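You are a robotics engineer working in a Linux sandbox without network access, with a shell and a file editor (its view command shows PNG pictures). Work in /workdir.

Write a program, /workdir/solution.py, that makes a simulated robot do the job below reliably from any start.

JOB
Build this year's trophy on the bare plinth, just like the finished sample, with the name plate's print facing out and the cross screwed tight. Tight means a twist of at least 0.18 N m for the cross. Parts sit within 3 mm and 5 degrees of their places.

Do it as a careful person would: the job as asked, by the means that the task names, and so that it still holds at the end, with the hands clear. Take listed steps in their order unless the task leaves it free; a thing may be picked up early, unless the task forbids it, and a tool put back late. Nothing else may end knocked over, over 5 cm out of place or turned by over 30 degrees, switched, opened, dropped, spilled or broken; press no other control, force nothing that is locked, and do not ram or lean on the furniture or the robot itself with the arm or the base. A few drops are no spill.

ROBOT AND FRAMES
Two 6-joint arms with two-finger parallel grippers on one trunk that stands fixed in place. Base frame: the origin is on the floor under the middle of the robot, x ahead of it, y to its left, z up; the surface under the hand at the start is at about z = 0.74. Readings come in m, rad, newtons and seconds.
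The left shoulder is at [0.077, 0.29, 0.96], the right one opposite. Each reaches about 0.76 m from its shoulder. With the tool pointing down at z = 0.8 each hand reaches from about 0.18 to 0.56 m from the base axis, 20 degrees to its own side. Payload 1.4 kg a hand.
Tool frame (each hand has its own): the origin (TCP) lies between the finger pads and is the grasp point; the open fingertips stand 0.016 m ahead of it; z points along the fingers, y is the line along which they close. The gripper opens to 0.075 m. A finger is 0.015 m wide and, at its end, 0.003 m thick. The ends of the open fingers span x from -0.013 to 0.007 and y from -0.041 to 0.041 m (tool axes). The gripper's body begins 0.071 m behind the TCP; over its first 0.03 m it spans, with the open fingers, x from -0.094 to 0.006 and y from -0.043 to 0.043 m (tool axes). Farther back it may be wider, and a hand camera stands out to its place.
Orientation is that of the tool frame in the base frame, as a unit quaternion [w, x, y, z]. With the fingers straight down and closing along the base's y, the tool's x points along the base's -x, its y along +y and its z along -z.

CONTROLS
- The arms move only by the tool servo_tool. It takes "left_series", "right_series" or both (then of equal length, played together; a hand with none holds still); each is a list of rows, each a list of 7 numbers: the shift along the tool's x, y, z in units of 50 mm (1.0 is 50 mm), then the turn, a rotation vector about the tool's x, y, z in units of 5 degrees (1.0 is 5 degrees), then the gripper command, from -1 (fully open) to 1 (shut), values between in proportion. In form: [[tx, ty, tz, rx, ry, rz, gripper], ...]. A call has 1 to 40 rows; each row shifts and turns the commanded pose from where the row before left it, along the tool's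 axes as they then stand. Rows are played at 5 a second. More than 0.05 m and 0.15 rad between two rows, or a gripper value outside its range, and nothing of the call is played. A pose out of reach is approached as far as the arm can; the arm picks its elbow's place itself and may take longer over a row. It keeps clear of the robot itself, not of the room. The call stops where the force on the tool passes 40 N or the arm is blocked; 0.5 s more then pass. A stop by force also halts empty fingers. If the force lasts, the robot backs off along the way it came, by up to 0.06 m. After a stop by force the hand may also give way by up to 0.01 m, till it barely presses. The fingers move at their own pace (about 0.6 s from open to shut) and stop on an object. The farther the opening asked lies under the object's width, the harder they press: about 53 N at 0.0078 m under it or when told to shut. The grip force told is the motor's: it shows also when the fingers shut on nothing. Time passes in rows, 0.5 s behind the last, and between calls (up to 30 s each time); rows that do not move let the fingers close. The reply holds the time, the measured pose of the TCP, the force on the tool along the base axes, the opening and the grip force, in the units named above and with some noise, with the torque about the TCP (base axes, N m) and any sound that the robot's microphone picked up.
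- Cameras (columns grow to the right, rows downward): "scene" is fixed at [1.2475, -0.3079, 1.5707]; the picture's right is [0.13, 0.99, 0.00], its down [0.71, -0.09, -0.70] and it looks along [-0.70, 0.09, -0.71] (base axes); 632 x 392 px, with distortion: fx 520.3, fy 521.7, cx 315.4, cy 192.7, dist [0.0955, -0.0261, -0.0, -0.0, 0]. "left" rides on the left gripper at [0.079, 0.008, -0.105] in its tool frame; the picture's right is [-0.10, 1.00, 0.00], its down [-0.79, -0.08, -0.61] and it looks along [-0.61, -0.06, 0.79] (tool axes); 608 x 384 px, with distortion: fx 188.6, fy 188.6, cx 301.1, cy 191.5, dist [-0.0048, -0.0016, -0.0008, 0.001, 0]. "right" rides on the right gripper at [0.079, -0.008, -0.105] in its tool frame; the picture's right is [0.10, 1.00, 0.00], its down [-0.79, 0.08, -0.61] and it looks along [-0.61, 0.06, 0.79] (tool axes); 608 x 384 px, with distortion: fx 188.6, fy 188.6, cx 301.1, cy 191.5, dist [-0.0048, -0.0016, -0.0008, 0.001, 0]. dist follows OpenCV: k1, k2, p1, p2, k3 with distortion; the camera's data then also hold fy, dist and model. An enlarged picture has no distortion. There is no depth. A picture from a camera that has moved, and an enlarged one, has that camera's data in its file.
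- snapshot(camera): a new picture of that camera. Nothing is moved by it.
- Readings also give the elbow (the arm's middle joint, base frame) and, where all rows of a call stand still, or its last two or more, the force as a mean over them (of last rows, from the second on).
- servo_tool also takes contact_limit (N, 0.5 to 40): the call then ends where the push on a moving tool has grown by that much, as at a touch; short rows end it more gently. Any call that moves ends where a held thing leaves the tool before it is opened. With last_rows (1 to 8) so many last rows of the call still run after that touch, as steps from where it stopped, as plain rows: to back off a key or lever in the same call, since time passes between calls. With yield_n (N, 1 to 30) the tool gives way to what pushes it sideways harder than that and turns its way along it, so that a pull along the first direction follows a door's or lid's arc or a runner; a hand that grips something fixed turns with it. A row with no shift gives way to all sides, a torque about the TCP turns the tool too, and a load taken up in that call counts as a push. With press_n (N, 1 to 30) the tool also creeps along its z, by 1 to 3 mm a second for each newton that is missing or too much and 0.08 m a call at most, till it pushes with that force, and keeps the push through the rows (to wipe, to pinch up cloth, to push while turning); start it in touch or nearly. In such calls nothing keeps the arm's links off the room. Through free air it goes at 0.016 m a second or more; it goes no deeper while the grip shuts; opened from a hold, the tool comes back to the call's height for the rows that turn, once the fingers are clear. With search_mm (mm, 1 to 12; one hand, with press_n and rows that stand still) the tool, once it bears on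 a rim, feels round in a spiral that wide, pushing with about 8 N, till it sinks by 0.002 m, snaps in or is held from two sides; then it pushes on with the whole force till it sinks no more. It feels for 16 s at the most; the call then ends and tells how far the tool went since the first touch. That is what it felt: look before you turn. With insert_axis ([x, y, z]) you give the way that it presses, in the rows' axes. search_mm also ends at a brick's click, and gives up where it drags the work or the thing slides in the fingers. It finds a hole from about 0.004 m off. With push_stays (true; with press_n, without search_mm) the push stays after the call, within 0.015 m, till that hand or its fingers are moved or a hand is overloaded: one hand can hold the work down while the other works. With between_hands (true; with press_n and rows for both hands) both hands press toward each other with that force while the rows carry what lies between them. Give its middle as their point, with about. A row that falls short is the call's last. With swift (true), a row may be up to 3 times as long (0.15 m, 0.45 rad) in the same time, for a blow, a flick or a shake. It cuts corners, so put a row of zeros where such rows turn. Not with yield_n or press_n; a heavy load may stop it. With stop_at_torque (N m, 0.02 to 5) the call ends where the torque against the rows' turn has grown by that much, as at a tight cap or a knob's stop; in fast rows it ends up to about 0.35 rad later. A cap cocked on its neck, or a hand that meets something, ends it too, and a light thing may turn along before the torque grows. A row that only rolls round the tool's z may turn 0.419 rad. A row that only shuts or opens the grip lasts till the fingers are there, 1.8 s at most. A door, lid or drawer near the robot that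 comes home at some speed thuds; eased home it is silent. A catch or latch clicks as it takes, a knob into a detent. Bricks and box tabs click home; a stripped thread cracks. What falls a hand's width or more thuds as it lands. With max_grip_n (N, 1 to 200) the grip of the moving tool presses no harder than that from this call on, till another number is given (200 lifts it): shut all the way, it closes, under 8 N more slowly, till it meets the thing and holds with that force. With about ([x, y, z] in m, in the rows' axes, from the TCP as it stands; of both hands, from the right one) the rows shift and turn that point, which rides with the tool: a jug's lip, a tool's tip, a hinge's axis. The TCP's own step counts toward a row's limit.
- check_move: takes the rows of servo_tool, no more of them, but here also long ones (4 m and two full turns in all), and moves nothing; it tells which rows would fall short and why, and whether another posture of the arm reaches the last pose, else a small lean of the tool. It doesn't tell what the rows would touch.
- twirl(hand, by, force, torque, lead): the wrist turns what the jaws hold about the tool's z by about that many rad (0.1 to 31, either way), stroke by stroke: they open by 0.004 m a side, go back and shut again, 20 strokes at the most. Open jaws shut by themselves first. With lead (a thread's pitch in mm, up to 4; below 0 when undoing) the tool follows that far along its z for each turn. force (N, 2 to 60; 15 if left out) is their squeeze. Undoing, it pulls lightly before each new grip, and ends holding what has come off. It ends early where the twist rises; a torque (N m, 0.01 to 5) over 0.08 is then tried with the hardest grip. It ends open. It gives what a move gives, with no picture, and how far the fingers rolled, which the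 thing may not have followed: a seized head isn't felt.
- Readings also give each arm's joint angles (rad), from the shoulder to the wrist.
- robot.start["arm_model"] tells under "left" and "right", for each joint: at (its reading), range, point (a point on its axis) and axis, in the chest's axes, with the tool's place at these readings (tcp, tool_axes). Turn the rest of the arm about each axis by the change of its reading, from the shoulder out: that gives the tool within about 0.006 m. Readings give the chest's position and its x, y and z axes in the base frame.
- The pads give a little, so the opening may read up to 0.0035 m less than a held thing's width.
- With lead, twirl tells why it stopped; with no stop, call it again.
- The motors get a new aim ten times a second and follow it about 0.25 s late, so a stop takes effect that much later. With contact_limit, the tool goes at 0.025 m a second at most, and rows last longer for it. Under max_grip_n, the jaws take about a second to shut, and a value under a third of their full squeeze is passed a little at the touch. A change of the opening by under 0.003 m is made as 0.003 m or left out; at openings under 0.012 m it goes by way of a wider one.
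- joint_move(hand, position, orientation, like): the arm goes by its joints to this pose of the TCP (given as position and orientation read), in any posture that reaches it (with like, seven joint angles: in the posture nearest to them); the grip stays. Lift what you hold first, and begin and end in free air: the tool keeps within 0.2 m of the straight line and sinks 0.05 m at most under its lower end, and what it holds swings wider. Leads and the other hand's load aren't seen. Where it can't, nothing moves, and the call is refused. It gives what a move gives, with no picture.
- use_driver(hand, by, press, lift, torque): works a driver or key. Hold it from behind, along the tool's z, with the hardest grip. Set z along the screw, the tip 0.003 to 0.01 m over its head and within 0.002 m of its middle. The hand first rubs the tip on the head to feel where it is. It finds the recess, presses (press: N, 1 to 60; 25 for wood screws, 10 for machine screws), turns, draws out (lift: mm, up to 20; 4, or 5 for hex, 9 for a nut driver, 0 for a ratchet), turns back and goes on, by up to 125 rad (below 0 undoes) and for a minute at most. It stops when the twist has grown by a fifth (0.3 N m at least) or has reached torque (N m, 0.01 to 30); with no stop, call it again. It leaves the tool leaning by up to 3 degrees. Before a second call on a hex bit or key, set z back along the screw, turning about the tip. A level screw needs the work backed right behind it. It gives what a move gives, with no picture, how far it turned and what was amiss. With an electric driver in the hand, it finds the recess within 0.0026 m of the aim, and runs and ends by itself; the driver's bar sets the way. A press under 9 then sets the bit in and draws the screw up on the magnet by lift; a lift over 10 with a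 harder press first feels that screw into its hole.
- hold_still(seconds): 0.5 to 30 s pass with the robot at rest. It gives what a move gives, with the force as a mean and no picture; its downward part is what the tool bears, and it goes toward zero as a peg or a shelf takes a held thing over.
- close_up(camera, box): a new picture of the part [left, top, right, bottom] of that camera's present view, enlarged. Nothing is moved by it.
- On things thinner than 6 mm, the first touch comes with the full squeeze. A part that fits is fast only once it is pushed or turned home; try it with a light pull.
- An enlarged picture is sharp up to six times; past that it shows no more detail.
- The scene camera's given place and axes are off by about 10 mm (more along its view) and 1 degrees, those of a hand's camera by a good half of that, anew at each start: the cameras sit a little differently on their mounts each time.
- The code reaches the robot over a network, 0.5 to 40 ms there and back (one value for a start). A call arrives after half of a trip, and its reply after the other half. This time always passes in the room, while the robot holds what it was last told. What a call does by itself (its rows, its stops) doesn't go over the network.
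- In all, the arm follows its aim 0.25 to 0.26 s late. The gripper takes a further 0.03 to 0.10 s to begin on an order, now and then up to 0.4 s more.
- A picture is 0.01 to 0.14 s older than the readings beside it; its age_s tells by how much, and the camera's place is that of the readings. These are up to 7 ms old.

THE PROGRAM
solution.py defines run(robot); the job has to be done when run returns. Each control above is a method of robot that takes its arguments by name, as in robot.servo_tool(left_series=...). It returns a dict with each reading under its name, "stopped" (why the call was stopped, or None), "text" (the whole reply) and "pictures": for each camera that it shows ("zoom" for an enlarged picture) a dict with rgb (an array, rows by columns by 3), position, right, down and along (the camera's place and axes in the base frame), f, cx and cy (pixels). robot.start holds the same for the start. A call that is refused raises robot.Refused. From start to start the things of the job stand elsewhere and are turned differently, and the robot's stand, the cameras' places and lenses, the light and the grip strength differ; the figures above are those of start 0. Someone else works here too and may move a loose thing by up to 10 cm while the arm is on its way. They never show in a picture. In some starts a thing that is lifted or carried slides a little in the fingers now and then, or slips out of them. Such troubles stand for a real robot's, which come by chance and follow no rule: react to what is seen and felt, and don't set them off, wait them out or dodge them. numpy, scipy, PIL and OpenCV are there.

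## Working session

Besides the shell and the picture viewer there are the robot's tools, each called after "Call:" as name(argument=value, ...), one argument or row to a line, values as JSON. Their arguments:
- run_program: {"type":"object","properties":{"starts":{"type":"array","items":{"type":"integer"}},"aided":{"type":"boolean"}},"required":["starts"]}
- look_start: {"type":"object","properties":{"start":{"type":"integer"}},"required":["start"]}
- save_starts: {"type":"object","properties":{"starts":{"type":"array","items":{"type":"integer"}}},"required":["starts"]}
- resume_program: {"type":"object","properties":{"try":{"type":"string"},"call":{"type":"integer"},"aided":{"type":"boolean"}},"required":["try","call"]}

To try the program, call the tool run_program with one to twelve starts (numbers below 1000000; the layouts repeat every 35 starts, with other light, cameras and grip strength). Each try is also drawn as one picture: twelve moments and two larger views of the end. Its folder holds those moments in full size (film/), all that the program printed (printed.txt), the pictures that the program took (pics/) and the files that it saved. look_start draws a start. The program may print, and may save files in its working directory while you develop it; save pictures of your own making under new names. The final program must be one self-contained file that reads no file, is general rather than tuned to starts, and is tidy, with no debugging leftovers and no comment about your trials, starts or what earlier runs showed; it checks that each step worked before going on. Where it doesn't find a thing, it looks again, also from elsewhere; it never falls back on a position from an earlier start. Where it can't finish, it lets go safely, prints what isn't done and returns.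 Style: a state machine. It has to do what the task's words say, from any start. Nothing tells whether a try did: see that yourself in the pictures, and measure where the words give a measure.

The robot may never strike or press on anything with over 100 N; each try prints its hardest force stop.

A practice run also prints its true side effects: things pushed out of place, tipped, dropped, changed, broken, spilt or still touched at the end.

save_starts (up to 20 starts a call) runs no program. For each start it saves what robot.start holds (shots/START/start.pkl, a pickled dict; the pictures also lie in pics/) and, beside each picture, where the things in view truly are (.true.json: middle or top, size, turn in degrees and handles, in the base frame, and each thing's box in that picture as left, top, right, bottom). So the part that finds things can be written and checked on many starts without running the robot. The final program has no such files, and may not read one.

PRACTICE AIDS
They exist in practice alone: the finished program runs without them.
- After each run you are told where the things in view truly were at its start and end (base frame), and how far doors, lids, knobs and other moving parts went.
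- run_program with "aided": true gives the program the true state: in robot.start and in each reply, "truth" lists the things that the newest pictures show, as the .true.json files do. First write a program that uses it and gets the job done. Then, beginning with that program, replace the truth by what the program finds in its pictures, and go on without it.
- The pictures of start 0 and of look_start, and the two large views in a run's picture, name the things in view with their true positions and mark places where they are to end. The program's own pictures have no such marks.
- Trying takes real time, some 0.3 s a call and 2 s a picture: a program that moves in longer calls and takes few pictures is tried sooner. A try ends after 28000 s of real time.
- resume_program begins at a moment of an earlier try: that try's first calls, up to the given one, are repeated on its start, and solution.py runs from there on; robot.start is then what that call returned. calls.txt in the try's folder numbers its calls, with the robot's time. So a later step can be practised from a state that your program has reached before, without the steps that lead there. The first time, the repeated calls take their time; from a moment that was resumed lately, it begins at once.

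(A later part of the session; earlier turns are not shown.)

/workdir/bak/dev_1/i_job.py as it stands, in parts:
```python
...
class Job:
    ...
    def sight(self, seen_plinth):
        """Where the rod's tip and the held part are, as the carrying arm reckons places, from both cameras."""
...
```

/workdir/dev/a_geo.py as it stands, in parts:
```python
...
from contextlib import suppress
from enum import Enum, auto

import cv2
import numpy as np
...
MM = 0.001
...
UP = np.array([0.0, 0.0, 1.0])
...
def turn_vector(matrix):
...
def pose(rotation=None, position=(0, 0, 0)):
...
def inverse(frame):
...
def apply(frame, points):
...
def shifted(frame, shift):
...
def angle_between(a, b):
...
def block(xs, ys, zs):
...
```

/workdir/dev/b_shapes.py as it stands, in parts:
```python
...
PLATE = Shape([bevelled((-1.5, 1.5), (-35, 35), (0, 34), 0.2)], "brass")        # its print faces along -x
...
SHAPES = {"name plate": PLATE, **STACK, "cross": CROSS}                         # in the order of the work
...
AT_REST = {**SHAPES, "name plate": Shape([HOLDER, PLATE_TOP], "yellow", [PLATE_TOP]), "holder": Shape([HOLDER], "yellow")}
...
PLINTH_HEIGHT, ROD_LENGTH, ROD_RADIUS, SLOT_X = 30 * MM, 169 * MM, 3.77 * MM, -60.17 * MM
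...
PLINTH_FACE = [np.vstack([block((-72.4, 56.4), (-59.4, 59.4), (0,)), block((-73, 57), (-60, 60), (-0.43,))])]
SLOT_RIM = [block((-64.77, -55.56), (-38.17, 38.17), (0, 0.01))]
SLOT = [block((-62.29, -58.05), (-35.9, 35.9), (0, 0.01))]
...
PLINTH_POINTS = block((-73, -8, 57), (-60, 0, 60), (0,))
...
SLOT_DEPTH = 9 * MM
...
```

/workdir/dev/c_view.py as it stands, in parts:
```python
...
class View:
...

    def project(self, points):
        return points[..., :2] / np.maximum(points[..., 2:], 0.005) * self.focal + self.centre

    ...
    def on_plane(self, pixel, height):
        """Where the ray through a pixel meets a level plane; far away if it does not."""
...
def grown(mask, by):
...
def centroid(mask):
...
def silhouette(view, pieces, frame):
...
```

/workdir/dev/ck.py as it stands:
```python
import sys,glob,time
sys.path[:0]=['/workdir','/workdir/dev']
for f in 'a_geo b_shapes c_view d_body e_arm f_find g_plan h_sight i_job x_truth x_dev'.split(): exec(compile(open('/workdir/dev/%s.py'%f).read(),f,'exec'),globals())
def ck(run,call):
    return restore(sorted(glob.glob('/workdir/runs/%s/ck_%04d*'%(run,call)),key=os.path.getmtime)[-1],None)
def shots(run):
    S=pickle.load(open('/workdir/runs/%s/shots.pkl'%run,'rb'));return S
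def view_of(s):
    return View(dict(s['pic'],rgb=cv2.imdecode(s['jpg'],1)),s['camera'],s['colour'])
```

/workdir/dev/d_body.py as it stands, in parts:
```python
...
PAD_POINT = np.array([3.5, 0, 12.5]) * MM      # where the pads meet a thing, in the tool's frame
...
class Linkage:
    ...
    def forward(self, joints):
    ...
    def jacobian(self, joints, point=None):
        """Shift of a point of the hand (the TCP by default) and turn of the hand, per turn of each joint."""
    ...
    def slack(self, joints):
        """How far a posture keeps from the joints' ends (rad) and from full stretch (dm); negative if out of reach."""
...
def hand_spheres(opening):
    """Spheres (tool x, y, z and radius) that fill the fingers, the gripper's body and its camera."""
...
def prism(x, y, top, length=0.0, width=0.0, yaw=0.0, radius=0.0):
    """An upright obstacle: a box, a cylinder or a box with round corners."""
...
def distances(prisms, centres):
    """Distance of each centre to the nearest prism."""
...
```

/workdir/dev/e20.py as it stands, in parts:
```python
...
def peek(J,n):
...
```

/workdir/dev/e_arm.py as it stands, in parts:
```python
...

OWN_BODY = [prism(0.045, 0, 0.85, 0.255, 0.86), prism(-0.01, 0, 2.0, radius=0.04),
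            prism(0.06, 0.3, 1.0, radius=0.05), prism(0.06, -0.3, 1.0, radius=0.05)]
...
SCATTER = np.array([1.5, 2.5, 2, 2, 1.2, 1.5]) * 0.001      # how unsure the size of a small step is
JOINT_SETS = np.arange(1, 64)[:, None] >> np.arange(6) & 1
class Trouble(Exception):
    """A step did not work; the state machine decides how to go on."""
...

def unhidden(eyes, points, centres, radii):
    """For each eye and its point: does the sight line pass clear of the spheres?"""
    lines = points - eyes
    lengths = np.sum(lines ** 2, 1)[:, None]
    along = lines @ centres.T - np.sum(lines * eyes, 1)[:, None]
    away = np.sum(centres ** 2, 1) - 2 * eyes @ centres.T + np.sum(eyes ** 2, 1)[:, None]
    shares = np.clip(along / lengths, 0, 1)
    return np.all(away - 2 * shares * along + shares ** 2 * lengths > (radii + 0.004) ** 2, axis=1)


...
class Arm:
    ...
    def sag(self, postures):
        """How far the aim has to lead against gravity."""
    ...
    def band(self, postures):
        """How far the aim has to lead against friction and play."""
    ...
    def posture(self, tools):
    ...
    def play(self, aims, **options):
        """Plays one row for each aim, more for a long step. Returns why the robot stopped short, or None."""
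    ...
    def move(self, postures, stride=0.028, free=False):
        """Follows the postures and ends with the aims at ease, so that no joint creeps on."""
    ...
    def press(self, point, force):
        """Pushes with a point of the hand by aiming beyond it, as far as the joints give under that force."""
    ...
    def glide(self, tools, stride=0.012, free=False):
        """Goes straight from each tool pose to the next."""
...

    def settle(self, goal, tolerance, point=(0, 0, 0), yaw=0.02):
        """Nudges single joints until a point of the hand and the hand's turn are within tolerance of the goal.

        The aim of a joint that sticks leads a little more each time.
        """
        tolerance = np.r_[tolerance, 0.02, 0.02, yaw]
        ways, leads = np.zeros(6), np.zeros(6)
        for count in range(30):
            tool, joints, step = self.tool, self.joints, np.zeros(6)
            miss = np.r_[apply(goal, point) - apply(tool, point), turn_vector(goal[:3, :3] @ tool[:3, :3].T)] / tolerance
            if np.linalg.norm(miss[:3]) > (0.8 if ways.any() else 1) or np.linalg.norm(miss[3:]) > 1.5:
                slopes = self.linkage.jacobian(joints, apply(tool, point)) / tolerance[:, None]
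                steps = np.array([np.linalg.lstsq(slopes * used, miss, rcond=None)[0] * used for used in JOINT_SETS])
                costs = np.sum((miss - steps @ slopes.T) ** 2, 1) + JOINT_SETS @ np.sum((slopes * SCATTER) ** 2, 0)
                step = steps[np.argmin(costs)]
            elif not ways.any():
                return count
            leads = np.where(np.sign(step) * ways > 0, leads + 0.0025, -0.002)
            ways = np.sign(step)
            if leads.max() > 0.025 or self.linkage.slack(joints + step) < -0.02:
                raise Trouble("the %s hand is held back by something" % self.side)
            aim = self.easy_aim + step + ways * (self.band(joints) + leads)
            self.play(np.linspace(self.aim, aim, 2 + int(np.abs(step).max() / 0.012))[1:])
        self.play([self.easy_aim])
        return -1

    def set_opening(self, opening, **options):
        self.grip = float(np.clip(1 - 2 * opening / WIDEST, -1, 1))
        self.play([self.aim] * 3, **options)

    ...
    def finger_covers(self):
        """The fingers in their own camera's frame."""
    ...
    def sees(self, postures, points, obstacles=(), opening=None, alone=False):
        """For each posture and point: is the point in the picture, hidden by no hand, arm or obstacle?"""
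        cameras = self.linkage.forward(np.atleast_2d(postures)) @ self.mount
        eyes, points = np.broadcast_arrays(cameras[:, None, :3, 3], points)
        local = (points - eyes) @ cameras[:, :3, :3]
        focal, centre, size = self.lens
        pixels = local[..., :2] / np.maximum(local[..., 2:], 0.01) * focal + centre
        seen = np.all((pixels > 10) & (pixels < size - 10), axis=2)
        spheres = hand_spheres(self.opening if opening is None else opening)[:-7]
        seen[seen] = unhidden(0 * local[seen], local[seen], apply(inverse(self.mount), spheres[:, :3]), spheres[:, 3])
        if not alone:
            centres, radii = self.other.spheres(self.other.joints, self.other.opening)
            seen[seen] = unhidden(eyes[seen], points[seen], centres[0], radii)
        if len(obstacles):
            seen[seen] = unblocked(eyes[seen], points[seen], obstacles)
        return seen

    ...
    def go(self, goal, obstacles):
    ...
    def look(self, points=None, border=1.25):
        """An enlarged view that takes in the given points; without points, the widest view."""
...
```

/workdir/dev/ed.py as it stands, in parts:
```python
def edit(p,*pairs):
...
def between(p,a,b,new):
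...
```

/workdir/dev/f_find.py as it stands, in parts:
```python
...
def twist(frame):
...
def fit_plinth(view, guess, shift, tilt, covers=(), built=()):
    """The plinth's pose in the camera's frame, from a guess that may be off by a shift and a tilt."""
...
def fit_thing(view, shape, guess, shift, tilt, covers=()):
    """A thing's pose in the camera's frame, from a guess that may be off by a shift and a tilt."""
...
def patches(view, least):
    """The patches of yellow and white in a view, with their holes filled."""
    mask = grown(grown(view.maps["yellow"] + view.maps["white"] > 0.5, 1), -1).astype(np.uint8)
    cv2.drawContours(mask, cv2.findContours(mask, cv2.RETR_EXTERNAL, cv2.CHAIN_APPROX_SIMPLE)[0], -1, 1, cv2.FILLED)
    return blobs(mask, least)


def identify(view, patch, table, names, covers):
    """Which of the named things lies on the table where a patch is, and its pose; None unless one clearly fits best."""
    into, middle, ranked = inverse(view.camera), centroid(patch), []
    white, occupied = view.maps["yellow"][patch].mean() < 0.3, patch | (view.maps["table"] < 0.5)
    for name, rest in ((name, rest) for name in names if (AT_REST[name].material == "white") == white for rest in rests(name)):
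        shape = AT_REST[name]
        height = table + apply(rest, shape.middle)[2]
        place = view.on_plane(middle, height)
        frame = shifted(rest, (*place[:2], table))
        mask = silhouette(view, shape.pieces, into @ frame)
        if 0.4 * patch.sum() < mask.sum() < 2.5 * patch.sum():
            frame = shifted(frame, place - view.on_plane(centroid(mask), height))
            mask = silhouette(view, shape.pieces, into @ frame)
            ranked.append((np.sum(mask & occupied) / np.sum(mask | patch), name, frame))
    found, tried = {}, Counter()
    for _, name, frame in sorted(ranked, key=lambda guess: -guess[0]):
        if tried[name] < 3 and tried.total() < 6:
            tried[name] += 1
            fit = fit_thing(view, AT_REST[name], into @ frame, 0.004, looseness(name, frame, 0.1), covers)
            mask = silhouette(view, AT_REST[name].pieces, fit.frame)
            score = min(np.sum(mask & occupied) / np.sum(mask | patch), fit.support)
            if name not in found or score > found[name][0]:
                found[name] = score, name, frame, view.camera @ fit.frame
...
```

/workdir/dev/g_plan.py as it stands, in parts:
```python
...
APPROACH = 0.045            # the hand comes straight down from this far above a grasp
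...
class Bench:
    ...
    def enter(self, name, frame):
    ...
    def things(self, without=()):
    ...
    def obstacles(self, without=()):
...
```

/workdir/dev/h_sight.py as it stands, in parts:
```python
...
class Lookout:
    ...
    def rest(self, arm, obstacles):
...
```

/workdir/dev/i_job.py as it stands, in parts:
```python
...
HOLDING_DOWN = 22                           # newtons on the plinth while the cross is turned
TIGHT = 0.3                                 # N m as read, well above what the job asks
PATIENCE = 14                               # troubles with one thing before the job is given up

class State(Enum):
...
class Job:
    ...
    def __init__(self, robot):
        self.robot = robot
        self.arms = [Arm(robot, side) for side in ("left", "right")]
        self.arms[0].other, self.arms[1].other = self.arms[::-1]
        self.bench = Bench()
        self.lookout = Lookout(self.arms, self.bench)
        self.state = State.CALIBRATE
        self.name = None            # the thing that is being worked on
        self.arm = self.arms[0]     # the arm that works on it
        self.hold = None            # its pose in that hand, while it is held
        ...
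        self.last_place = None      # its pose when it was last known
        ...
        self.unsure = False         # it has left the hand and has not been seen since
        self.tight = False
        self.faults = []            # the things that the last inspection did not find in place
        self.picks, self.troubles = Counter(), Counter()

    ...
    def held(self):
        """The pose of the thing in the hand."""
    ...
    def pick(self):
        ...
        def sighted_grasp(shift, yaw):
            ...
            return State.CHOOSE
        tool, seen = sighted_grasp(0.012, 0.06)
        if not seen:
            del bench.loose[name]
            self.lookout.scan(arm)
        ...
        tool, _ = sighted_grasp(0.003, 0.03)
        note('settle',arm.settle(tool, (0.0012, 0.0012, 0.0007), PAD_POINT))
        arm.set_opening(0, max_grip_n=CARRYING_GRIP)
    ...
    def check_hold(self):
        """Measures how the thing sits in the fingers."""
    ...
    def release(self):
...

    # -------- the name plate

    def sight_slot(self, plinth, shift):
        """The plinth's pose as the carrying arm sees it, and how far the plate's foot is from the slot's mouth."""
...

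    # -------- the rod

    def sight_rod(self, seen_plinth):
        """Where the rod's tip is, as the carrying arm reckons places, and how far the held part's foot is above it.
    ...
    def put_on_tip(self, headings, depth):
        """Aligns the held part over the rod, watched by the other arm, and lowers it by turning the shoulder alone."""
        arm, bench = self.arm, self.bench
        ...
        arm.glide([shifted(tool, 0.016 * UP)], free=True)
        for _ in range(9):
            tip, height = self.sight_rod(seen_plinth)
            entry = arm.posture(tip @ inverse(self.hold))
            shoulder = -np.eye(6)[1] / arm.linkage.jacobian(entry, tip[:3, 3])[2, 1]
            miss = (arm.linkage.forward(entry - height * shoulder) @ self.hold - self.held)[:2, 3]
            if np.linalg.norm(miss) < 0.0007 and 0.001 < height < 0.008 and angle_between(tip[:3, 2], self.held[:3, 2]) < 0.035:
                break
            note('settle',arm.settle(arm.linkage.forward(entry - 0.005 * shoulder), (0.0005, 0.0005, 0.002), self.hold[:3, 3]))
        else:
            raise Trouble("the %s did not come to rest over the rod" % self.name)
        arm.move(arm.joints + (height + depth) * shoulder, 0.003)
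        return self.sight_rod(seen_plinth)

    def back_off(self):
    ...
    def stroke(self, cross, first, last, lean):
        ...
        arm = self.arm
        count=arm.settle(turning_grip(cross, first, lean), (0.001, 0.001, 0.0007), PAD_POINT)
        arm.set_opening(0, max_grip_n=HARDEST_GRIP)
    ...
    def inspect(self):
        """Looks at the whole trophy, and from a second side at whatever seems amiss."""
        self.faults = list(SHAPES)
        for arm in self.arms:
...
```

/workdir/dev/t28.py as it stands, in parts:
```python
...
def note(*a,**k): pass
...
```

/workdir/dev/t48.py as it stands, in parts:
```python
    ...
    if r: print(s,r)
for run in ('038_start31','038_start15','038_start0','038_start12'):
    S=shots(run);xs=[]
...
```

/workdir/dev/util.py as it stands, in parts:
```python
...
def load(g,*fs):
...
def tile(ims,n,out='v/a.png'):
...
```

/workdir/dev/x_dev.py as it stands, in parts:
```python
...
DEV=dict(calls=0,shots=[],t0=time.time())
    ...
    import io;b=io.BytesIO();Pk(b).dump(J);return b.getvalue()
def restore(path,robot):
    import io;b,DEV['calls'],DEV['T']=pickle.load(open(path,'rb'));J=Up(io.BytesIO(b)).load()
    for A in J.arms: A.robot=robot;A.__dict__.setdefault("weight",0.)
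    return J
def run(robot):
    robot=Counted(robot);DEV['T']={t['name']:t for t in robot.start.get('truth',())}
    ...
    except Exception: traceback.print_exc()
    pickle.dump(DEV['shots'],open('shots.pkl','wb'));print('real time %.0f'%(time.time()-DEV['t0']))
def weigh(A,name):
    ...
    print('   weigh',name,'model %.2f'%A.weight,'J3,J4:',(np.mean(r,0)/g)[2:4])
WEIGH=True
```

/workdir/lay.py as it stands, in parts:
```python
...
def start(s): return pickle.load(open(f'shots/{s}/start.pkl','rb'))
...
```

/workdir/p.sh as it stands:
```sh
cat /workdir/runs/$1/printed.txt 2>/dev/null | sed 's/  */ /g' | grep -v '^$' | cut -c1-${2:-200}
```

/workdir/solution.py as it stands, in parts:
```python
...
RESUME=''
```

```bash
cd /workdir && cp -r dev bak/dev_3 && cat mk.sh dev/ed.py && cat > /tmp/p1.py <<'E'
import sys;sys.path[:0]=['/workdir/dev']
from ed import *
edit('a_geo',("from enum import Enum, auto\n","from enum import Enum, auto\nfrom functools import cached_property\n"))
edit('c_view',("""    def project(self, points):""",'''    @cached_property
    def over_table(self):
        """The convex outline of the table's top, which parts things at its edge from the floor beyond."""
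        mask = np.zeros((self.height, self.width), np.uint8)
        top = cv2.findNonZero(np.uint8(grown(grown(self.maps["table"] > 0.8, -3), 2)))
        return (mask if top is None else cv2.fillConvexPoly(mask, cv2.convexHull(top), 1)) > 0

    def project(self, points):'''))
edit('f_find',('''    """The patches of yellow and white in a view, with their holes filled."""
    mask = grown(grown(view.maps["yellow"] + view.maps["white"] > 0.5, 1), -1).astype(np.uint8)''',
'''    """The patches of yellow and white on the table, with their holes filled."""
    mask = np.uint8(grown(grown(view.maps["yellow"] + view.maps["white"] > 0.5, 1), -1) & view.over_table)'''),
('''        if 0.4 * patch.sum() < mask.sum() < 2.5 * patch.sum():
            frame = shifted(frame, place - view.on_plane(centroid(mask), height))
            mask = silhouette(view, shape.pieces, into @ frame)
''','''        if 0.4 * patch.sum() < mask.sum() < 2.5 * patch.sum():
            for _ in range(1 if view.over_table[mask].all() else 4):
                frame = shifted(frame, place - view.on_plane(centroid(mask & view.over_table), height))
                mask = silhouette(view, shape.pieces, into @ frame)
'''))
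edit('e_arm',('''OWN_BODY = [prism(0.045, 0, 0.85, 0.255, 0.86), prism''','''SHELF = prism(0.045, 0, 0.85, 0.255, 0.86)      # the robot's own, on which both arms stand
OWN_BODY = [SHELF, prism'''),
('''        spheres = hand_spheres(self.opening if''','''        shares = (SHELF[2] - points[..., 2:]) / np.maximum(eyes[..., 2:] - points[..., 2:], 1e-6)
        seen &= (shares[..., 0] < 0) | (shares[..., 0] > 1) | (distances([SHELF], points + shares * (eyes - points)) > 0.004)
        spheres = hand_spheres(self.opening if'''),
('''hidden by no hand, arm or obstacle?''','''hidden by no part of the robot and no obstacle?'''))
E
python3 /tmp/p1.py && cat > dev/t49.py <<'E'
from ck import *
from util import tile
ims=[]
for run,idx in (('038_start31',(42,212,228,237,234)),('038_start15',(100,103))):
    S=shots(run)
    for i in idx:
        v=view_of(S[i]);P=patches(v,300)
        print(run,i,len(P),v.over_table.mean())
        if not P: continue
        p=min(P,key=lambda p:np.linalg.norm(centroid(p)-[304,192]))
        t=time.time();r=identify(v,p,.74,list(AT_REST),[]);print('  ',r and (r[0],r[1][:3,3]),time.time()-t)
        im=np.uint8(v.rgb[...,::-1]).copy();im[p&~grown(p,-1)]=(0,255,0);im[~v.over_table]//=2;ims.append(im[::-2,::-2])
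for run,idx in (('038_start31',(39,211,227,236,18)),):
    S=shots(run)
    for i in idx:
        v=view_of(S[i]);p=np.any(patches(v,12),0)
        im=np.uint8(v.rgb[...,::-1]).copy();im[p&~grown(p,-1)]=(0,255,0);im[~v.over_table]//=2;ims.append(im[::-2,::-2])
tile([np.ascontiguousarray(i) for i in ims],4)
E
OMP_NUM_THREADS=1 python3 dev/t49.py
```

```text
#!/bin/bash
# usage: [R=checkpoint] mk.sh file...   (dev files after the library)
cd /workdir/dev && cat a_geo.py b_shapes.py c_view.py d_body.py e_arm.py f_find.py g_plan.py h_sight.py i_job.py $(for f in "$@"; do echo $f.py; done) > ../solution.py && echo "RESUME='$R'" >> ../solution.py && python3 -m py_compile ../solution.py && rm -rf ../__pycache__
def edit(p,*pairs):
    p='/workdir/dev/'+p+'.py';s=open(p).read()
    for a,b in pairs:
        assert s.count(a)==1,(p,a,s.count(a))
        s=s.replace(a,b)
    open(p,'w').write(s)
def between(p,a,b,new):
    p='/workdir/dev/'+p+'.py';s=open(p).read();i=s.index(a);j=s.index(b,i) if b else len(s);open(p,'w').write(s[:i]+new+s[j:])
038_start31 42 2 0.6240748355263158
0[-1] identify [('crown', 1.0), ('collar', 0.81)]
   ('crown', array([0.2152, 0.0048, 0.74  ])) 0.4637885093688965
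038_start31 212 1 0.5493335389254386
0[-1] identify [('crown', 1.0), ('collar', 0.89)]
   ('crown', array([0.2144, 0.0027, 0.74  ])) 0.34542346000671387
038_start31 228 1 0.5631810238486842
0[-1] identify [('crown', 0.99), ('collar', 0.93)]
   None 0.37873363494873047
038_start31 237 1 0.6013783237390351
0[-1] identify [('crown', 1.0), ('collar', 0.95)]
   None 0.3867065906524658
038_start31 234 1 0.5477102179276315
0[-1] identify [('crown', 0.98), ('collar', 0.9)]
   None 0.34832096099853516
038_start15 100 1 0.6467542146381579
0[-1] identify [('medium ring', 0.79), ('small ring', 0.48)]
   ('medium ring', array([ 0.1884, -0.0424,  0.74  ])) 0.594904899597168
038_start15 103 1 0.7661818119517544
0[-1] identify [('medium ring', 0.93), ('small ring', 0.25)]
   ('medium ring', array([ 0.1892, -0.0432,  0.74  ])) 0.510472297668457
```

View /workdir/v/a.png

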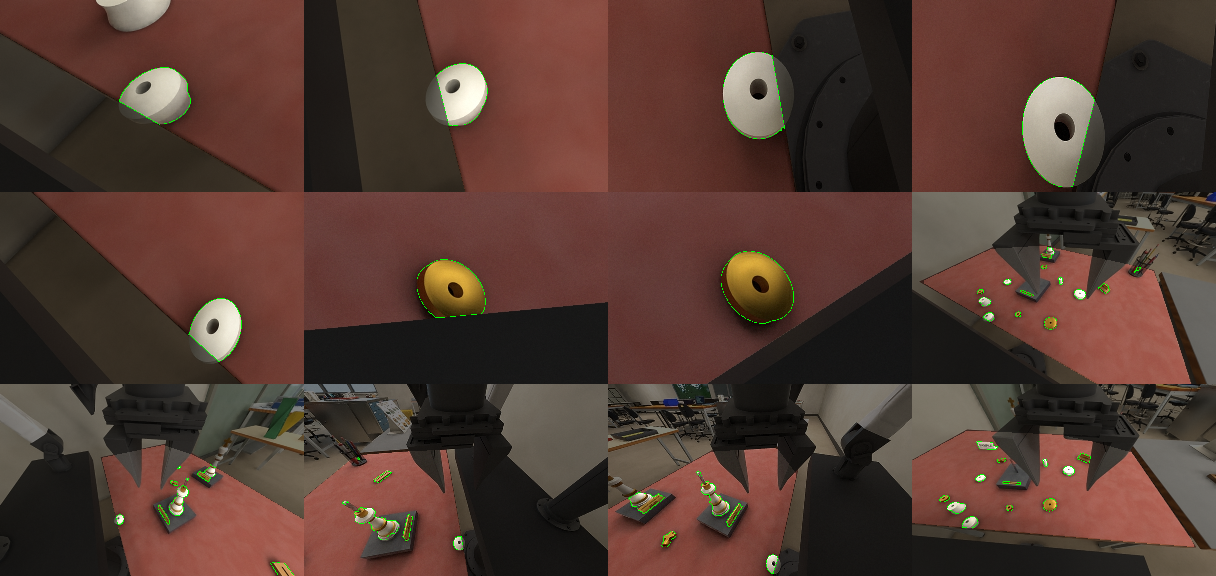

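```bash
cd /workdir && cat > /tmp/p2.py <<'E'
import sys;sys.path[:0]=['/workdir/dev']
from ed import *
between('e_arm','    def settle(','    def set_opening','''    def settle(self, goal, gauge, point):
        """Nudges single joints until a point of the hand and the hand's turn are within tolerance of the goal.

        The gauge turns a miss into multiples of its tolerance. The aim of a joint that sticks leads more each time.
        """
        ways, leads = np.zeros(6), np.zeros(6)
        for count in range(30):
            tool, joints, step = self.tool, self.joints, np.zeros(6)
            miss = gauge @ np.r_[apply(goal, point) - apply(tool, point), turn_vector(goal[:3, :3] @ tool[:3, :3].T)]
            if np.linalg.norm(miss[:3]) > (0.8 if ways.any() else 1) or np.linalg.norm(miss[3:]) > 1.5:
                slopes = gauge @ self.linkage.jacobian(joints, apply(tool, point))
                steps = np.array([np.linalg.lstsq(slopes * used, miss, rcond=None)[0] * used for used in JOINT_SETS])
                costs = np.sum((miss - steps @ slopes.T) ** 2, 1) + JOINT_SETS @ np.sum((slopes * SCATTER) ** 2, 0)
                step = steps[np.argmin(costs)]
            elif not ways.any():
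                return count
            leads = np.where(np.sign(step) * ways > 0, leads + 0.0025, -0.002)
            ways = np.sign(step)
            if leads.max() > 0.025 or self.linkage.slack(joints + step) < -0.02:
                raise Trouble("the %s hand is held back by something" % self.side)
            aim = self.easy_aim + step + ways * (self.band(joints) + leads)
            before=self.motors,self.links
            self.play(np.linspace(self.aim, aim, 2 + int(np.abs(step).max() / 0.012))[1:])
            DEV.setdefault('nudges',[]).append((self.side,count,miss,step,leads,aim,*before,self.motors,self.links,self.band(joints),self.sag(joints),joints,self.weight))
        self.play([self.easy_aim])
        return -1

''')
edit('e_arm',('''def unhidden(''','''def gauge_of(tolerances, yaw=0.02, way=UP):
    """Turns a miss in place and turn into multiples of its tolerances; sideways misses count from a line that way."""
    gauge = np.eye(6)
    gauge[:2, 2] = -way[:2] / way[2]
    return gauge / np.r_[tolerances, 0.02, 0.02, yaw][:, None]


def unhidden('''))
edit('i_job',
("arm.settle(tool, (0.0012, 0.0012, 0.0007), PAD_POINT)","arm.settle(tool, gauge_of((0.0012, 0.0012, 0.0007)), PAD_POINT)"),
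("lean), (0.001, 0.001, 0.0007), PAD_POINT)","lean), gauge_of((0.001, 0.001, 0.0007)), PAD_POINT)"),
('''        tool, seen = sighted_grasp(0.012, 0.06)
        if not seen:
''','''        tool, seen = sighted_grasp(0.012, 0.06)
        if not seen and arm.sees(arm.joints, apply(frame, SHAPES[name].corners), bench.things([name])).all():
'''),
('''        for _ in range(9):
            tip, height = self.sight_rod(seen_plinth)
            entry = arm.posture(tip @ inverse(self.hold))
            shoulder = -np.eye(6)[1] / arm.linkage.jacobian(entry, tip[:3, 3])[2, 1]
            miss = (arm.linkage.forward(entry - height * shoulder) @ self.hold - self.held)[:2, 3]
            if np.linalg.norm(miss) < 0.0007 and 0.001 < height < 0.008 and angle_between(tip[:3, 2], self.held[:3, 2]) < 0.035:
                break
            note('settle',arm.settle(arm.linkage.forward(entry - 0.005 * shoulder), (0.0005, 0.0005, 0.002), self.hold[:3, 3]))
        else:
            raise Trouble("the %s did not come to rest over the rod" % self.name)
        arm.move(arm.joints + (height + depth) * shoulder, 0.003)
        return self.sight_rod(seen_plinth)
''','''        return self.enter(lambda: self.sight_rod(seen_plinth), (0.0005, 0.0005), 0.02, depth)
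'''),
('''        """Aligns the held part over the rod, watched by the other arm, and lowers it by turning the shoulder alone."""''',
'''        """Brings the held part over the rod and, watched by the other arm, down on it."""'''),
('''    # -------- the name plate
''','''    def enter(self, sight, tolerances, yaw, depth):
        """Aligns the held thing over its way in and lowers it by the shoulder alone, the arm's one exact move.

        sight tells the thing's pose at the way in and its height above that. Returns what it tells afterwards.
        """
        arm = self.arm
        for _ in range(9):
            goal, height = sight()
            entry = arm.posture(goal @ inverse(self.hold))
            way = arm.linkage.jacobian(entry, goal[:3, 3])[:3, 1]
            shoulder, gauge = np.eye(6)[1] / way[2], gauge_of((*tolerances, 0.002), yaw, way)
            hover = arm.linkage.forward(entry + HOVER * shoulder)
            miss = gauge @ np.r_[(hover @ self.hold - self.held)[:3, 3], turn_vector(hover[:3, :3] @ arm.tool[:3, :3].T)]
            note('enter',miss)
            if np.linalg.norm(miss[:2]) < 1.4 and np.abs(miss[2:]).max() < 1.8:
                arm.move(arm.joints - (height + depth) * shoulder, 0.003)
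                return sight()
            note('settle',arm.settle(hover, gauge, self.hold[:3, 3]))
        raise Trouble("the %s did not come to rest over its place" % self.name)

    # -------- the name plate
'''),
("PATIENCE = 14 ","HOVER = 6 * MM                              # things are aligned this far above their way in\nPATIENCE = 14 "),
('''        """Looks at the whole trophy, and from a second side at whatever seems amiss."""
        self.faults = list(SHAPES)''','''        """Looks at the plate, the top of the stack and the cross, and from a second side at whatever seems amiss."""
        self.faults = ["name plate", "crown", "cross"]'''),
)
between('i_job','    def sight_slot(','    # -------- the rod','''    def sight_slot(self, shift=0.003):
        """The plate's pose at the slot's mouth, as the carrying arm reckons places, and how far it is above that.

        Close to the brass rim the plate's edges are unclear, so its hold is renewed only higher up.
        """
        arm, into, plinth = self.arm, inverse(self.arm.camera), self.seen_plinth
        view = arm.look(np.vstack([apply(plinth, PLINTH_POINTS), apply(self.held, PLATE.corners)]), 1.1)
        height = apply(inverse(plinth), self.held[:3, 3])[2]
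        foot = [apply(into @ self.held, block((-2, 2), (-36, 36), (-1, max(1, -height / MM))))] if height < 0.005 else []
        plate = fit_thing(view, PLATE, into @ self.held, 0.002, 0.02, arm.finger_covers() + foot)
        slot = fit_plinth(view, into @ plinth, shift, 0.015, arm.finger_covers() + [apply(plate.frame, PLATE.points)])
        note('slot',plate.support,slot.support,'miss',(twist(inverse(slot.frame @ pose(None, (SLOT_X, 0, 0))) @ plate.frame)/MM).round(1),'hold',(twist(inverse(into@self.held)@plate.frame)/MM).round(1),fit=(PLATE.pieces,plate.frame),f2=(PLINTH_FACE,slot.frame),f3=(SLOT_RIM,slot.frame),f4=(SLOT,slot.frame))
        if plate.support < 0.5 or slot.support < 0.6:
            self.bench.plinth_lost = slot.support < 0.6
            raise Trouble("the name plate or its slot was not found in the picture")
        if not foot:
            self.hold = arm.mount @ plate.frame
        self.seen_plinth = arm.camera @ slot.frame
        return self.seen_plinth @ pose(None, (SLOT_X, 0, 0)), (inverse(slot.frame) @ plate.frame)[2, 3]

    def insert_plate(self):
        """Stands the plate in its slot. Where it lands on the rim instead, it is lifted and aligned anew."""
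        arm, bench = self.arm, self.bench
        self.lookout.rest(arm.other, bench.obstacles())
        arm.load, self.seen_plinth = None, bench.plinth
        arm.go(arm.posture(bench.plinth @ pose(None, (SLOT_X, 0, 0.04)) @ inverse(self.hold)), bench.obstacles())
        self.check_hold()
        mouth, height = self.sight_slot(0.008)
        for _ in range(5):
            arm.glide([shifted(mouth @ inverse(self.hold), 0.012 * UP)], free=True)
            mouth, height = self.enter(self.sight_slot, (0.0004, 0.0005), 0.006, 0.004)
            arm.press(self.hold[:3, 3], -SEATING * UP)
            arm.play([arm.easy_aim])
            mouth, height = self.sight_slot()
            if height < 0.002 - SLOT_DEPTH:
                break
        else:
            raise Trouble("the name plate did not go into its slot")
        self.release()
        arm.glide([shifted(arm.tool, APPROACH * UP)])
        peek(self,'name plate')
        return State.VERIFY

''')
edit('i_job',("TIGHT = 0.3 ","SEATING = 6                                 # newtons with which the plate is pushed down its slot\nTIGHT = 0.3 "),
("        self.tight = False\n        self.faults","        self.seen_plinth = None     # the plinth's pose as that arm reckons places\n        self.tight = False\n        self.faults"))
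edit('x_dev',("WEIGH=True","WEIGH=False"),
("def restore(path,robot):\n","""def restore(path,robot):
    if '*' in path:
        import glob
        return restore(min(glob.glob(path),key=lambda p:sum(np.abs(np.array(A.reply[A.side+'_joint angles'])-robot.start[A.side+'_joint angles']).sum() for A in restore(p,None).arms)),robot)
"""),
("pickle.dump(DEV['shots'],open('shots.pkl','wb'))","pickle.dump(DEV['shots'],open('shots.pkl','wb'));pickle.dump(DEV.get('nudges'),open('nudges.pkl','wb'))"))
E
python3 /tmp/p2.py && cat > dev/e24.py <<'E'
def main(robot):
    J=restore(RESUME,robot);J.robot=robot;A=J.arm;B=J.bench
    J.lookout.rest(A.other,B.obstacles());A.load,J.seen_plinth=None,B.plinth
    A.go(A.posture(B.plinth@pose(None,(SLOT_X,0,.04))@inverse(J.hold)),B.obstacles());J.check_hold()
    mouth,h=J.sight_slot(.008)
    for k in range(7):
        A.glide([shifted(mouth@inverse(J.hold),.012*UP)],free=True)
        mouth,h=J.enter(J.sight_slot,(.0004,.0005),.006,.004)
        A.press(J.hold[:3,3],-SEATING*UP);f=A.force;A.play([A.easy_aim])
        mouth,h=J.sight_slot();print('RESULT %.1f'%(h/MM),f)
    if h<-.007:
        J.release();A.glide([shifted(A.tool,APPROACH*UP)]);peek(J,'name plate')
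E
ls runs/038_start{0,12,31}/*INSERT* | awk -F/ '{print $2,$3}' | sort | awk '!s[$1]++'; R='/workdir/runs/038_start*/ck_01*INSERT*' ./mk.sh x_truth x_dev e24
```

```text
038_start0 ck_0179_INSERT_PLATE_name_plate.pkl
038_start12 ck_0165_INSERT_PLATE_name_plate.pkl
038_start31 ck_0195_INSERT_PLATE_name_plate.pkl
```

Call:
resume_program(
  try="038_start12",
  call=165,
  aided=true,
)

```text
start 12: the program ran to its end; ended at 395 s after 228 calls; force stops 0; side effects: cup plate is still touched; picture: runs/039_start12/film.png
truly, at the start (base frame, m): round foot middle [0.328, -0.244, 0.747], turned 104.0 degrees; large ring middle [0.431, -0.047, 0.745], turned 84.0 degrees; cone middle [0.303, 0.209, 0.753], turned -66.0 degrees; medium ring middle [0.366, -0.141, 0.745], turned -37.0 degrees; stem middle [0.561, -0.151, 0.757], turned -152.0 degrees; small ring middle [0.298, 0.135, 0.745], turned -9.0 degrees; collar middle [0.391, 0.263, 0.747], turned 57.0 degrees; neck middle [0.262, -0.153, 0.747], turned -3.0 degrees; crown middle [0.52, 0.343, 0.756], turned -102.0 degrees; name plate middle [0.434, -0.233, 0.76], turned -80.0 degrees; cross middle [0.58, -0.065, 0.748], turned -155.0 degrees; bare plinth middle [0.47, 0.09, 0.84], turned -90.0 degrees; plate holder middle [0.434, -0.233, 0.746], turned -80.0 degrees; finished trophy middle [0.672, 0.215, 0.857], turned -66.0 degrees; sample sign middle [0.702, 0.38, 0.76], turned -90.0 degrees
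truly, at the end (base frame, m): round foot middle [0.328, -0.244, 0.747], turned 104.0 degrees; large ring middle [0.431, -0.047, 0.745], turned 84.0 degrees; cone middle [0.303, 0.209, 0.753], turned -66.0 degrees; medium ring middle [0.366, -0.141, 0.745], turned -37.0 degrees; stem middle [0.561, -0.151, 0.757], turned -152.0 degrees; small ring middle [0.298, 0.135, 0.745], turned -9.0 degrees; collar middle [0.391, 0.263, 0.747], turned 57.0 degrees; neck middle [0.262, -0.153, 0.747], turned -3.0 degrees; crown middle [0.52, 0.343, 0.756], turned -102.0 degrees; name plate middle [0.419, 0.09, 0.784], turned -90.0 degrees; cross middle [0.58, -0.065, 0.748], turned -155.0 degrees; bare plinth middle [0.47, 0.09, 0.84], turned -90.0 degrees; finished trophy middle [0.672, 0.215, 0.857], turned -66.0 degrees; plate holder middle [0.435, -0.233, 0.746], turned -80.0 degrees; sample sign middle [0.702, 0.38, 0.76], turned -90.0 degrees
4 miss [  0.9  -0.3  -2.3 -18.1   3.8  -5.7] hold [ 0.2  0.  -0.1 -0.1  2.2  0.1]
273[23] slot 0.99 0.85 miss [  0.9  -0.4  -2.5 -18.4   4.8  -4.6] hold [ 0.2 -0.  -0.1 -0.3  2.5 -0.4]
RESULT -2.5 [ 0.9 -1.7  3.1]
276[24] slot 1.00 0.99 miss [-1.5 -1.8  9.3 -2.6  3.9  6.8] hold [-0.   0.   0.   0.9 -1.   3.7]
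276[24] enter [ 9.24  9.1  -1.66  0.6  -0.58 -1.13]
290[24] settle 14
291[25] slot 0.99 0.92 miss [ 1.8  2.   5.5  9.4 -1.5 -7. ] hold [ 0.  -0.  -0.1 -1.3  3.6 -5. ]
291[25] enter [-1.74 -0.36  0.27  0.02 -0.28  1.18]
302[25] settle 11
303[26] slot 1.00 0.92 miss [ 0.7  2.6  5.4 10.3  1.2  7.9] hold [ 0.1  0.1  0.   1.6 -3.2  3.7]
303[26] enter [ 0.86 -1.94  0.32 -0.04 -0.41 -1.3 ]
310[26] settle 7
311[27] slot 0.99 0.94 miss [ 1.3  0.8  5.7  3.5 -2.6 -1.6] hold [-0.1 -0.   0.  -1.   0.  -2. ]
311[27] enter [-0.26  2.07  0.17  0.31 -0.24  0.28]
313[27] settle 2
314[28] slot 0.99 0.92 miss [ 0.7  2.7  5.5 12.5  0.8  6.6] hold [ 0.1  0.  -0.   1.7 -0.6  5.3]
314[28] enter [ 1.11 -1.94  0.26 -0.15 -0.38 -1.09]
341[28] settle 27
342[29] slot 0.99 0.93 miss [  1.7   1.9   6.4  12.2  -0.7 -10.6] hold [-0.  0. -0. -1.  3. -3.]
342[29] enter [-0.96  0.18 -0.16 -0.13 -0.31  1.79]
345[30] slot 1.00 0.85 miss [  0.2  -0.1  -0.9  -0.3  11.  -12.5] hold [-0.  -0.  -0.  -0.9  1.7 -1.4]
348[31] slot 1.00 0.85 miss [  0.2  -0.2  -0.9   0.2  12.  -11.1] hold [ 0.  -0.  -0.  -0.4  2.7 -0.1]
RESULT -0.9 [-0.5 -0.3  4.1]
351[32] slot 1.00 1.00 miss [-1.9 -0.2 12.1 -2.5 -3.5  6.6] hold [-0.1 -0.   0.1  1.  -4.2  3.3]
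351[32] enter [11.4   7.65 -3.02  0.61 -0.2  -1.1 ]
355[32] settle 4
356[33] slot 0.99 0.93 miss [  1.3   2.2   5.3   2.3  -7.7 -13.9] hold [ 0.   0.1 -0.1 -2.7  3.9 -8.3]
356[33] enter [-0.48 -1.07  0.4   0.39  0.02  2.32]
365[33] settle 9
366[34] slot 1.00 0.93 miss [ 0.6  2.3  5.4 -3.2 -6.4  5.4] hold [-0.  -0.   0.   0.8 -3.4  2.3]
366[34] enter [ 1.27 -1.19  0.34  0.65 -0.06 -0.9 ]
376[34] settle 10
377[35] slot 1.00 0.92 miss [ 1.9  1.5  5.9 -5.8 -9.2 -1.4] hold [-0.  -0.  -0.  -0.4  4.1 -1.9]
377[35] enter [-1.69  0.76  0.06  0.79  0.07  0.24]
386[35] settle 9
387[36] slot 0.99 0.93 miss [ 1.5  1.8  6.  -5.9 -8.7  0.2] hold [-0.   0.   0.  -0.5 -1.3 -1.1]
387[36] enter [-0.78  0.13  0.05  0.79  0.05 -0.03]
390[37] slot 0.99 0.84 miss [ -0.3  -0.5  -3.1 -23.6   4.4  -4.8] hold [-0.1  0.1  0.  -0.6  1.6 -0.5]
393[38] slot 1.00 0.85 miss [  0.1  -0.6  -3.5 -23.3   6.5  -5.3] hold [ 0.3 -0.  -0.1 -0.2  2.4 -0.5]
RESULT -3.5 [-0.1 -0.5  1.9]
real time 284
```

```bash
cd /workdir && sh p.sh 039_start12 140 | grep -B4 RESULT | grep -v "^--" | head -24; cat > dev/t50.py <<'E'
import pickle,numpy as np,sys
np.set_printoptions(precision=1,suppress=True,linewidth=220)
N=pickle.load(open('/workdir/runs/%s/nudges.pkl'%sys.argv[1],'rb'))
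a,b=map(int,sys.argv[2:4])
for side,count,miss,step,leads,aim,m0,l0,m1,l1,band,sag,q,w in N[a:b]:
    print('%2d'%count,miss,'step',step*1e3,'lead',leads.max()*1e3,'moved',(l1-l0)*1e3,'aim-m',(aim-m1-sag)*1e3)
print(band*1e3,sag*1e3)
E
python3 dev/t50.py 039_start12 86 122
```

```text
185[3] slot 0.99 0.95 miss [ 1.5 2.7 7.5 5.3 -4.9 -0.8] hold [ 0. 0. -0. -0.6 -0.6 -2.4]
185[3] enter [ 0.25 -0.68 -0.72 0.23 -0.12 0.13]
188[4] slot 1.00 0.85 miss [ 0.8 -0.2 -2. -12.3 4.2 -2.9] hold [ 0.1 -0.1 -0. -0.8 1.4 -1. ]
191[5] slot 1.00 0.83 miss [ 1. -0.3 -2.3 -13.3 5.9 -1.3] hold [ 0.2 -0. -0.1 -0.7 2.6 -0.6]
RESULT -2.3 [ 1. -0.6 2.4]
208[8] slot 0.95 0.93 miss [ 1. 1.9 5.1 -0.7 3.9 2.6] hold [ 0.1 -0. -0. -0. 3.1 -0.4]
208[8] enter [ 0.34 -0.65 0.45 0.51 -0.42 -0.49]
211[9] slot 1.00 0.87 miss [ 0.1 0.4 -0.8 -11. 9.8 0.3] hold [ 0.1 -0. -0. -1.1 1.4 -1.8]
214[10] slot 1.00 0.86 miss [ 0.1 0.3 -0.9 -10.4 11.1 0.5] hold [ 0.1 -0. -0. -0.8 2.5 -1.5]
RESULT -0.9 [ 0.1 -0.9 2.6]
230[13] slot 1.00 0.93 miss [ 1.6 1.3 5.2 2.6 -3.4 0.3] hold [ 0. -0.1 -0. -0.7 3.3 -0.7]
230[13] enter [-1.27 0.55 0.43 0.33 -0.03 -0.16]
233[14] slot 0.99 0.86 miss [ 0.6 -0.6 -1.7 -8.3 4.6 -0.6] hold [ 0.1 -0.1 -0.1 -0.5 2.8 -0.1]
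236[15] slot 1.00 0.83 miss [ 0.8 -0.8 -2. -9.5 3.3 -1. ] hold [ 0.1 -0.1 -0.1 -1.5 0.9 -2.4]
RESULT -2.0 [ 1. -0.6 2.3]
253[17] slot 0.98 0.93 miss [ 1.8 2. 6.1 -3.7 3.4 5.1] hold [ 0. 0. -0. -1.1 2.1 -3.9]
253[17] enter [-1.37 -0.06 -0.04 0.66 -0.55 -0.84]
256[18] slot 1.00 0.86 miss [ 0.8 -0.4 -2.6 -18.1 14.9 3.2] hold [ 0.2 -0. -0.1 -0.6 1.9 -0.4]
259[19] slot 1.00 0.84 miss [ 0.8 -0.8 -3.3 -18.6 14.8 2.4] hold [ 0.2 -0. -0.1 -0.7 1.3 -1. ]
RESULT -3.3 [1.2 0.9 0.8]
267[21] slot 1.00 0.93 miss [ 1.1 1.8 5.8 -3.6 -5.1 -2.8] hold [-0. 0. -0. -1.4 1. -4.8]
267[21] enter [ 0.29 -0.04 0.13 0.67 -0.13 0.47]
270[22] slot 1.00 0.84 miss [ 0.9 -0.3 -2.3 -18.1 3.8 -5.7] hold [ 0.2 0. -0.1 -0.1 2.2 0.1]
273[23] slot 0.99 0.85 miss [ 0.9 -0.4 -2.5 -18.4 4.8 -4.6] hold [ 0.2 -0. -0.1 -0.3 2.5 -0.4]
 0 [ 1.1 -1.9  0.3 -0.1 -0.4 -1.1] step [0. 0. 0. 0. 5. 0.] lead -2.0 moved [0.  0.  0.  0.4 0.  0. ] aim-m [ 0.6  0.1  0.5 -0.8 16.6  0.1]
 1 [ 1.3 -1.8  0.3 -0.1 -0.4 -1.1] step [0.  0.  0.  0.  5.3 2.3] lead 0.5 moved [0.  0.  0.  0.2 0.4 0. ] aim-m [ 0.5  0.1  0.3 -0.6 16.4 12.6]
 2 [ 1.2 -1.6  0.3 -0.1 -0.4 -1.1] step [ 0.   0.  -0.   0.   5.   2.6] lead 3.0 moved [ 0.   0.  -0.4 -0.3  0.   0. ] aim-m [ 1.9 -1.   1.   0.7 19.4 15.1]
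 3 [ 1.  -1.8  0.2 -0.1 -0.4 -1.1] step [0.  0.  0.  0.  4.6 0. ] lead 5.5 moved [0.  0.  0.  0.  6.7 0. ] aim-m [ 0.2 -0.8  0.4  0.2 14.4 -0.1]
 4 [-1.3  0.2  0.   0.1 -0.1 -0.7] step [ 0.   0.   0.   0.  -2.1  0. ] lead -2.0 moved [ 0.   0.   0.  -1.2 -2.2  0. ] aim-m [ 0.4 -0.3  0.   1.6 -8.8  0. ]
 5 [-1.  -1.   0.1 -0.1 -0.2 -0.8] step [0.  0.  0.  3.3 0.  4.3] lead -2.0 moved [ 0.   0.   0.   4.9 -3.1  2.8] aim-m [ 0.3 -0.6  0.2 11.4  5.4 10.5]
 6 [ 1.8 -0.3  0.3 -0.  -0.4 -0.6] step [ 0.  -0.  -0.   0.   4.4  4.8] lead 0.5 moved [0.  0.  0.  6.7 0.  3.1] aim-m [-0.4 -0.4  0.6 -7.1 17.2 13.2]
 7 [ 4.3  1.9  0.5  0.1 -0.6 -0.1] step [ 0.   0.   0.  -7.9  4.1  0. ] lead 0.5 moved [ 0.   0.   0.  -2.5  0.   0. ] aim-m [  0.3  -0.   -0.1 -18.5  17.1  -0. ]
 8 [ 3.4  0.9  0.4  0.  -0.5 -0.2] step [ 0.   0.   0.  -5.5  4.1  0. ] lead 3.0 moved [ 0.   0.  -0.2 -9.8  5.7  0. ] aim-m [ -1.1   0.    0.8 -11.1  12.4   0. ]
 9 [-2.2 -1.2 -0.  -0.2 -0.   0.2] step [ 0.   0.   0.   4.5 -1.6  0. ] lead -2.0 moved [ 0.   0.  -0.2  3.7  0.   0. ] aim-m [ -2.1  -0.9   0.8  13.8 -12.8  -1.1]
10 [-0.9  0.1  0.  -0.  -0.1  0.2] step [ 0.  -0.  -0.   0.  -1.9 -2. ] lead 0.5 moved [ 0.   0.   0.   5.2 -4.4 -0.8] aim-m [ -0.7  -0.7   0.4  -5.6  -9.  -10.2]
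11 [ 2.5  0.9  0.3  0.1 -0.5 -0.2] step [ 0.   0.   0.  -4.4  2.7  0. ] lead -2.0 moved [ 0.   0.  -0.3 -4.3  0.   0. ] aim-m [ -1.2  -0.    0.9 -13.1  14.4   1.2]
12 [ 0.8 -0.8  0.1 -0.1 -0.3 -0.2] step [0.  0.  0.  0.  2.6 0. ] lead 0.5 moved [ 0.   0.   0.  -1.8  0.   0. ] aim-m [ 0.1 -0.2  0.3  2.2 17.   1.2]
13 [ 0.1 -1.5  0.1 -0.2 -0.3 -0.2] step [ 0.  -0.   0.   0.   2.2 -3.1] lead 3.0 moved [ 0.   0.   0.  -0.1  2.4 -0. ] aim-m [ -1.   -0.2   0.4   0.5  13.8 -12.1]
14 [-0.7 -0.8  0.  -0.1 -0.2 -0.1] step [ 0.  0.  0.  0.  0. -3.] lead 0.5 moved [ 0.   0.   0.  -0.1  0.  -4. ] aim-m [ -0.9  -0.6   0.3   0.5  -2.3 -10.6]
15 [-0.7 -0.4  0.  -0.  -0.2 -0.6] step [ 0.  -0.   0.   0.   0.   0.8] lead -2.0 moved [ 0.   0.   0.  -1.5  0.   0. ] aim-m [ 0.  -0.2 -0.   1.9 -2.  10.2]
16 [-1.3 -1.  -0.  -0.1 -0.1 -0.6] step [ 0.   0.  -0.   3.6  0.   3.8] lead 0.5 moved [ 0.   0.  -0.1  0.5  0.   1.7] aim-m [ 0.1 -0.4  0.7 16.1 -2.  13.7]
17 [-1.1 -1.  -0.  -0.1 -0.1 -0.4] step [0.  0.  0.  3.2 0.  2.2] lead 3.0 moved [0. 0. 0. 0. 0. 0.] aim-m [ 0.1 -0.4  0.6 18.7 -2.  16.2]
18 [-1.1 -1.  -0.  -0.1 -0.1 -0.4] step [0.  0.  0.  3.2 0.  2.2] lead 5.5 moved [0.  0.  0.  8.  0.  8.8] aim-m [ 0.4  0.  -0.3 13.2 -1.2  9.9]
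19 [ 1.8  1.   0.2 -0.  -0.4  0.9] step [ 0.   0.   0.  -4.8  0.  -6.6] lead -2.0 moved [0. 0. 0. 0. 0. 0.] aim-m [  0.3   0.1   0.  -18.3  -2.1 -16.1]
20 [ 1.8  1.   0.2 -0.  -0.4  0.9] step [ 0.   0.   0.  -4.8  0.  -6.6] lead 0.5 moved [  0.    0.    0.    0.    0.  -10.4] aim-m [ -0.4  -0.2   0.5 -20.3  -1.9  -7.7]
21 [ 1.9  2.2  0.2  0.2 -0.4 -0.6] step [ 0.   0.  -0.  -4.8  0.   3.8] lead 3.0 moved [ 0.   0.   0.  -4.5  0.   0. ] aim-m [  1.    0.2  -0.3 -18.2  -2.2  13.3]
22 [ 0.2  0.5  0.1  0.1 -0.3 -0.6] step [0. 0. 0. 0. 0. 0.] lead -2.0 moved [0.  0.  0.  0.9 0.  0. ] aim-m [ 0.1 -0.4  0.1 -1.3 -2.  -0.8]
23 [ 0.5  0.9  0.1  0.1 -0.3 -0.6] step [0.  0.  0.  0.  0.  5.5] lead -2.0 moved [0. 0. 0. 0. 0. 0.] aim-m [ 1.1 -0.4  0.2 -0.4 -1.3 15. ]
24 [ 0.5  0.9  0.1  0.1 -0.3 -0.6] step [0.  0.  0.  0.  0.  5.5] lead 0.5 moved [0. 0. 0. 0. 0. 0.] aim-m [ 1.2 -0.6  0.4 -0.1 -1.3 17.5]
25 [ 0.5  0.9  0.1  0.1 -0.3 -0.6] step [0.  0.  0.  0.  0.  5.5] lead 3.0 moved [ 0.   0.   0.   0.   0.  10.6] aim-m [ 0.7 -0.4  0.5 -0.1 -2.2  9. ]
26 [ 0.4 -0.4  0.1 -0.2 -0.3  0.9] step [0. 0. 0. 0. 0. 0.] lead -2.0 moved [ 0.   0.  -0.4  0.   0.   0.1] aim-m [-1.  -0.4  1.   0.3 -2.2 -1.3]
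 0 [11.4  7.7 -3.   0.6 -0.2 -1.1] step [  0.   15.6  -0.  -23.1   7.3   5.2] lead -2.0 moved [  0.   11.3   1.5 -17.6   3.3   1.7] aim-m [ -1.4  27.5  -2.1 -18.5  13.   12.5]
 1 [ 4.1  2.  -0.6  0.5  0.1 -0.7] step [ 0.   3.5  0.  -7.2  4.   3.4] lead 0.5 moved [ 0.   3.6  0.3 -6.6  0.4  0. ] aim-m [ -0.3  25.7  -0.9 -16.1  15.1  15.1]
 2 [ 1.6 -0.4  0.2  0.4  0.2 -0.7] step [0.  0.  0.  0.  3.8 4.9] lead 3.0 moved [ 0.   0.  -0.6  0.6  4.7  8.9] aim-m [ 0.4 -1.   1.2 -1.  13.1 10. ]
 3 [-0.1 -0.  -0.   0.3  0.4  0.8] step [0. 0. 0. 0. 0. 0.] lead -2.0 moved [ 0.  0.  0. -0.  0.  0.] aim-m [-0.2 -0.7  0.5  0.4 -0.8 -1.1]
 0 [-0.5 -1.1  0.4  0.4  0.   2.3] step [  0.   -0.   -0.    0.   -1.7 -14. ] lead -2.0 moved [  0.    0.   -0.1  -1.    0.  -11.5] aim-m [ -0.7  -0.8   0.7   1.4 -11.3 -11.6]
 1 [-0.8 -0.1  0.3  0.7  0.   0.8] step [ 0.  -0.  -0.   0.  -2.  -4.4] lead 0.5 moved [ 0.   0.  -0.2 -0.2 -0.5 -1.9] aim-m [ -0.9  -1.    0.8   0.6 -13.  -14. ]
 2 [-0.7 -0.1  0.3  0.7  0.   0.5] step [ 0.  -0.  -0.   0.  -1.6 -3.1] lead 3.0 moved [ 0.   0.  -0.1 -0.  -3.8 -4. ] aim-m [ -0.4  -0.9   0.7   0.4 -11.7 -13.1]
 3 [ 0.5 -0.8  0.4  0.7 -0.1 -0.3] step [0.  0.  0.  0.  2.1 0. ] lead -2.0 moved [ 0.   0.  -0.1  0.1  0.   0. ] aim-m [-0.3 -0.8  0.7 -0.5 13.7  1.2]
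 4 [ 0.5 -0.8  0.4  0.7 -0.1 -0.3] step [0.  0.  0.  0.  2.1 0. ] lead 0.5 moved [0. 0. 0. 0. 0. 0.] aim-m [ 0.5 -0.9  0.3  0.3 16.5  1.2]
[ 8.3 26.8 14.6 15.4 13.3 12.2] [-0.  -3.5 -8.1 -2.4  2.8 -0. ]
```

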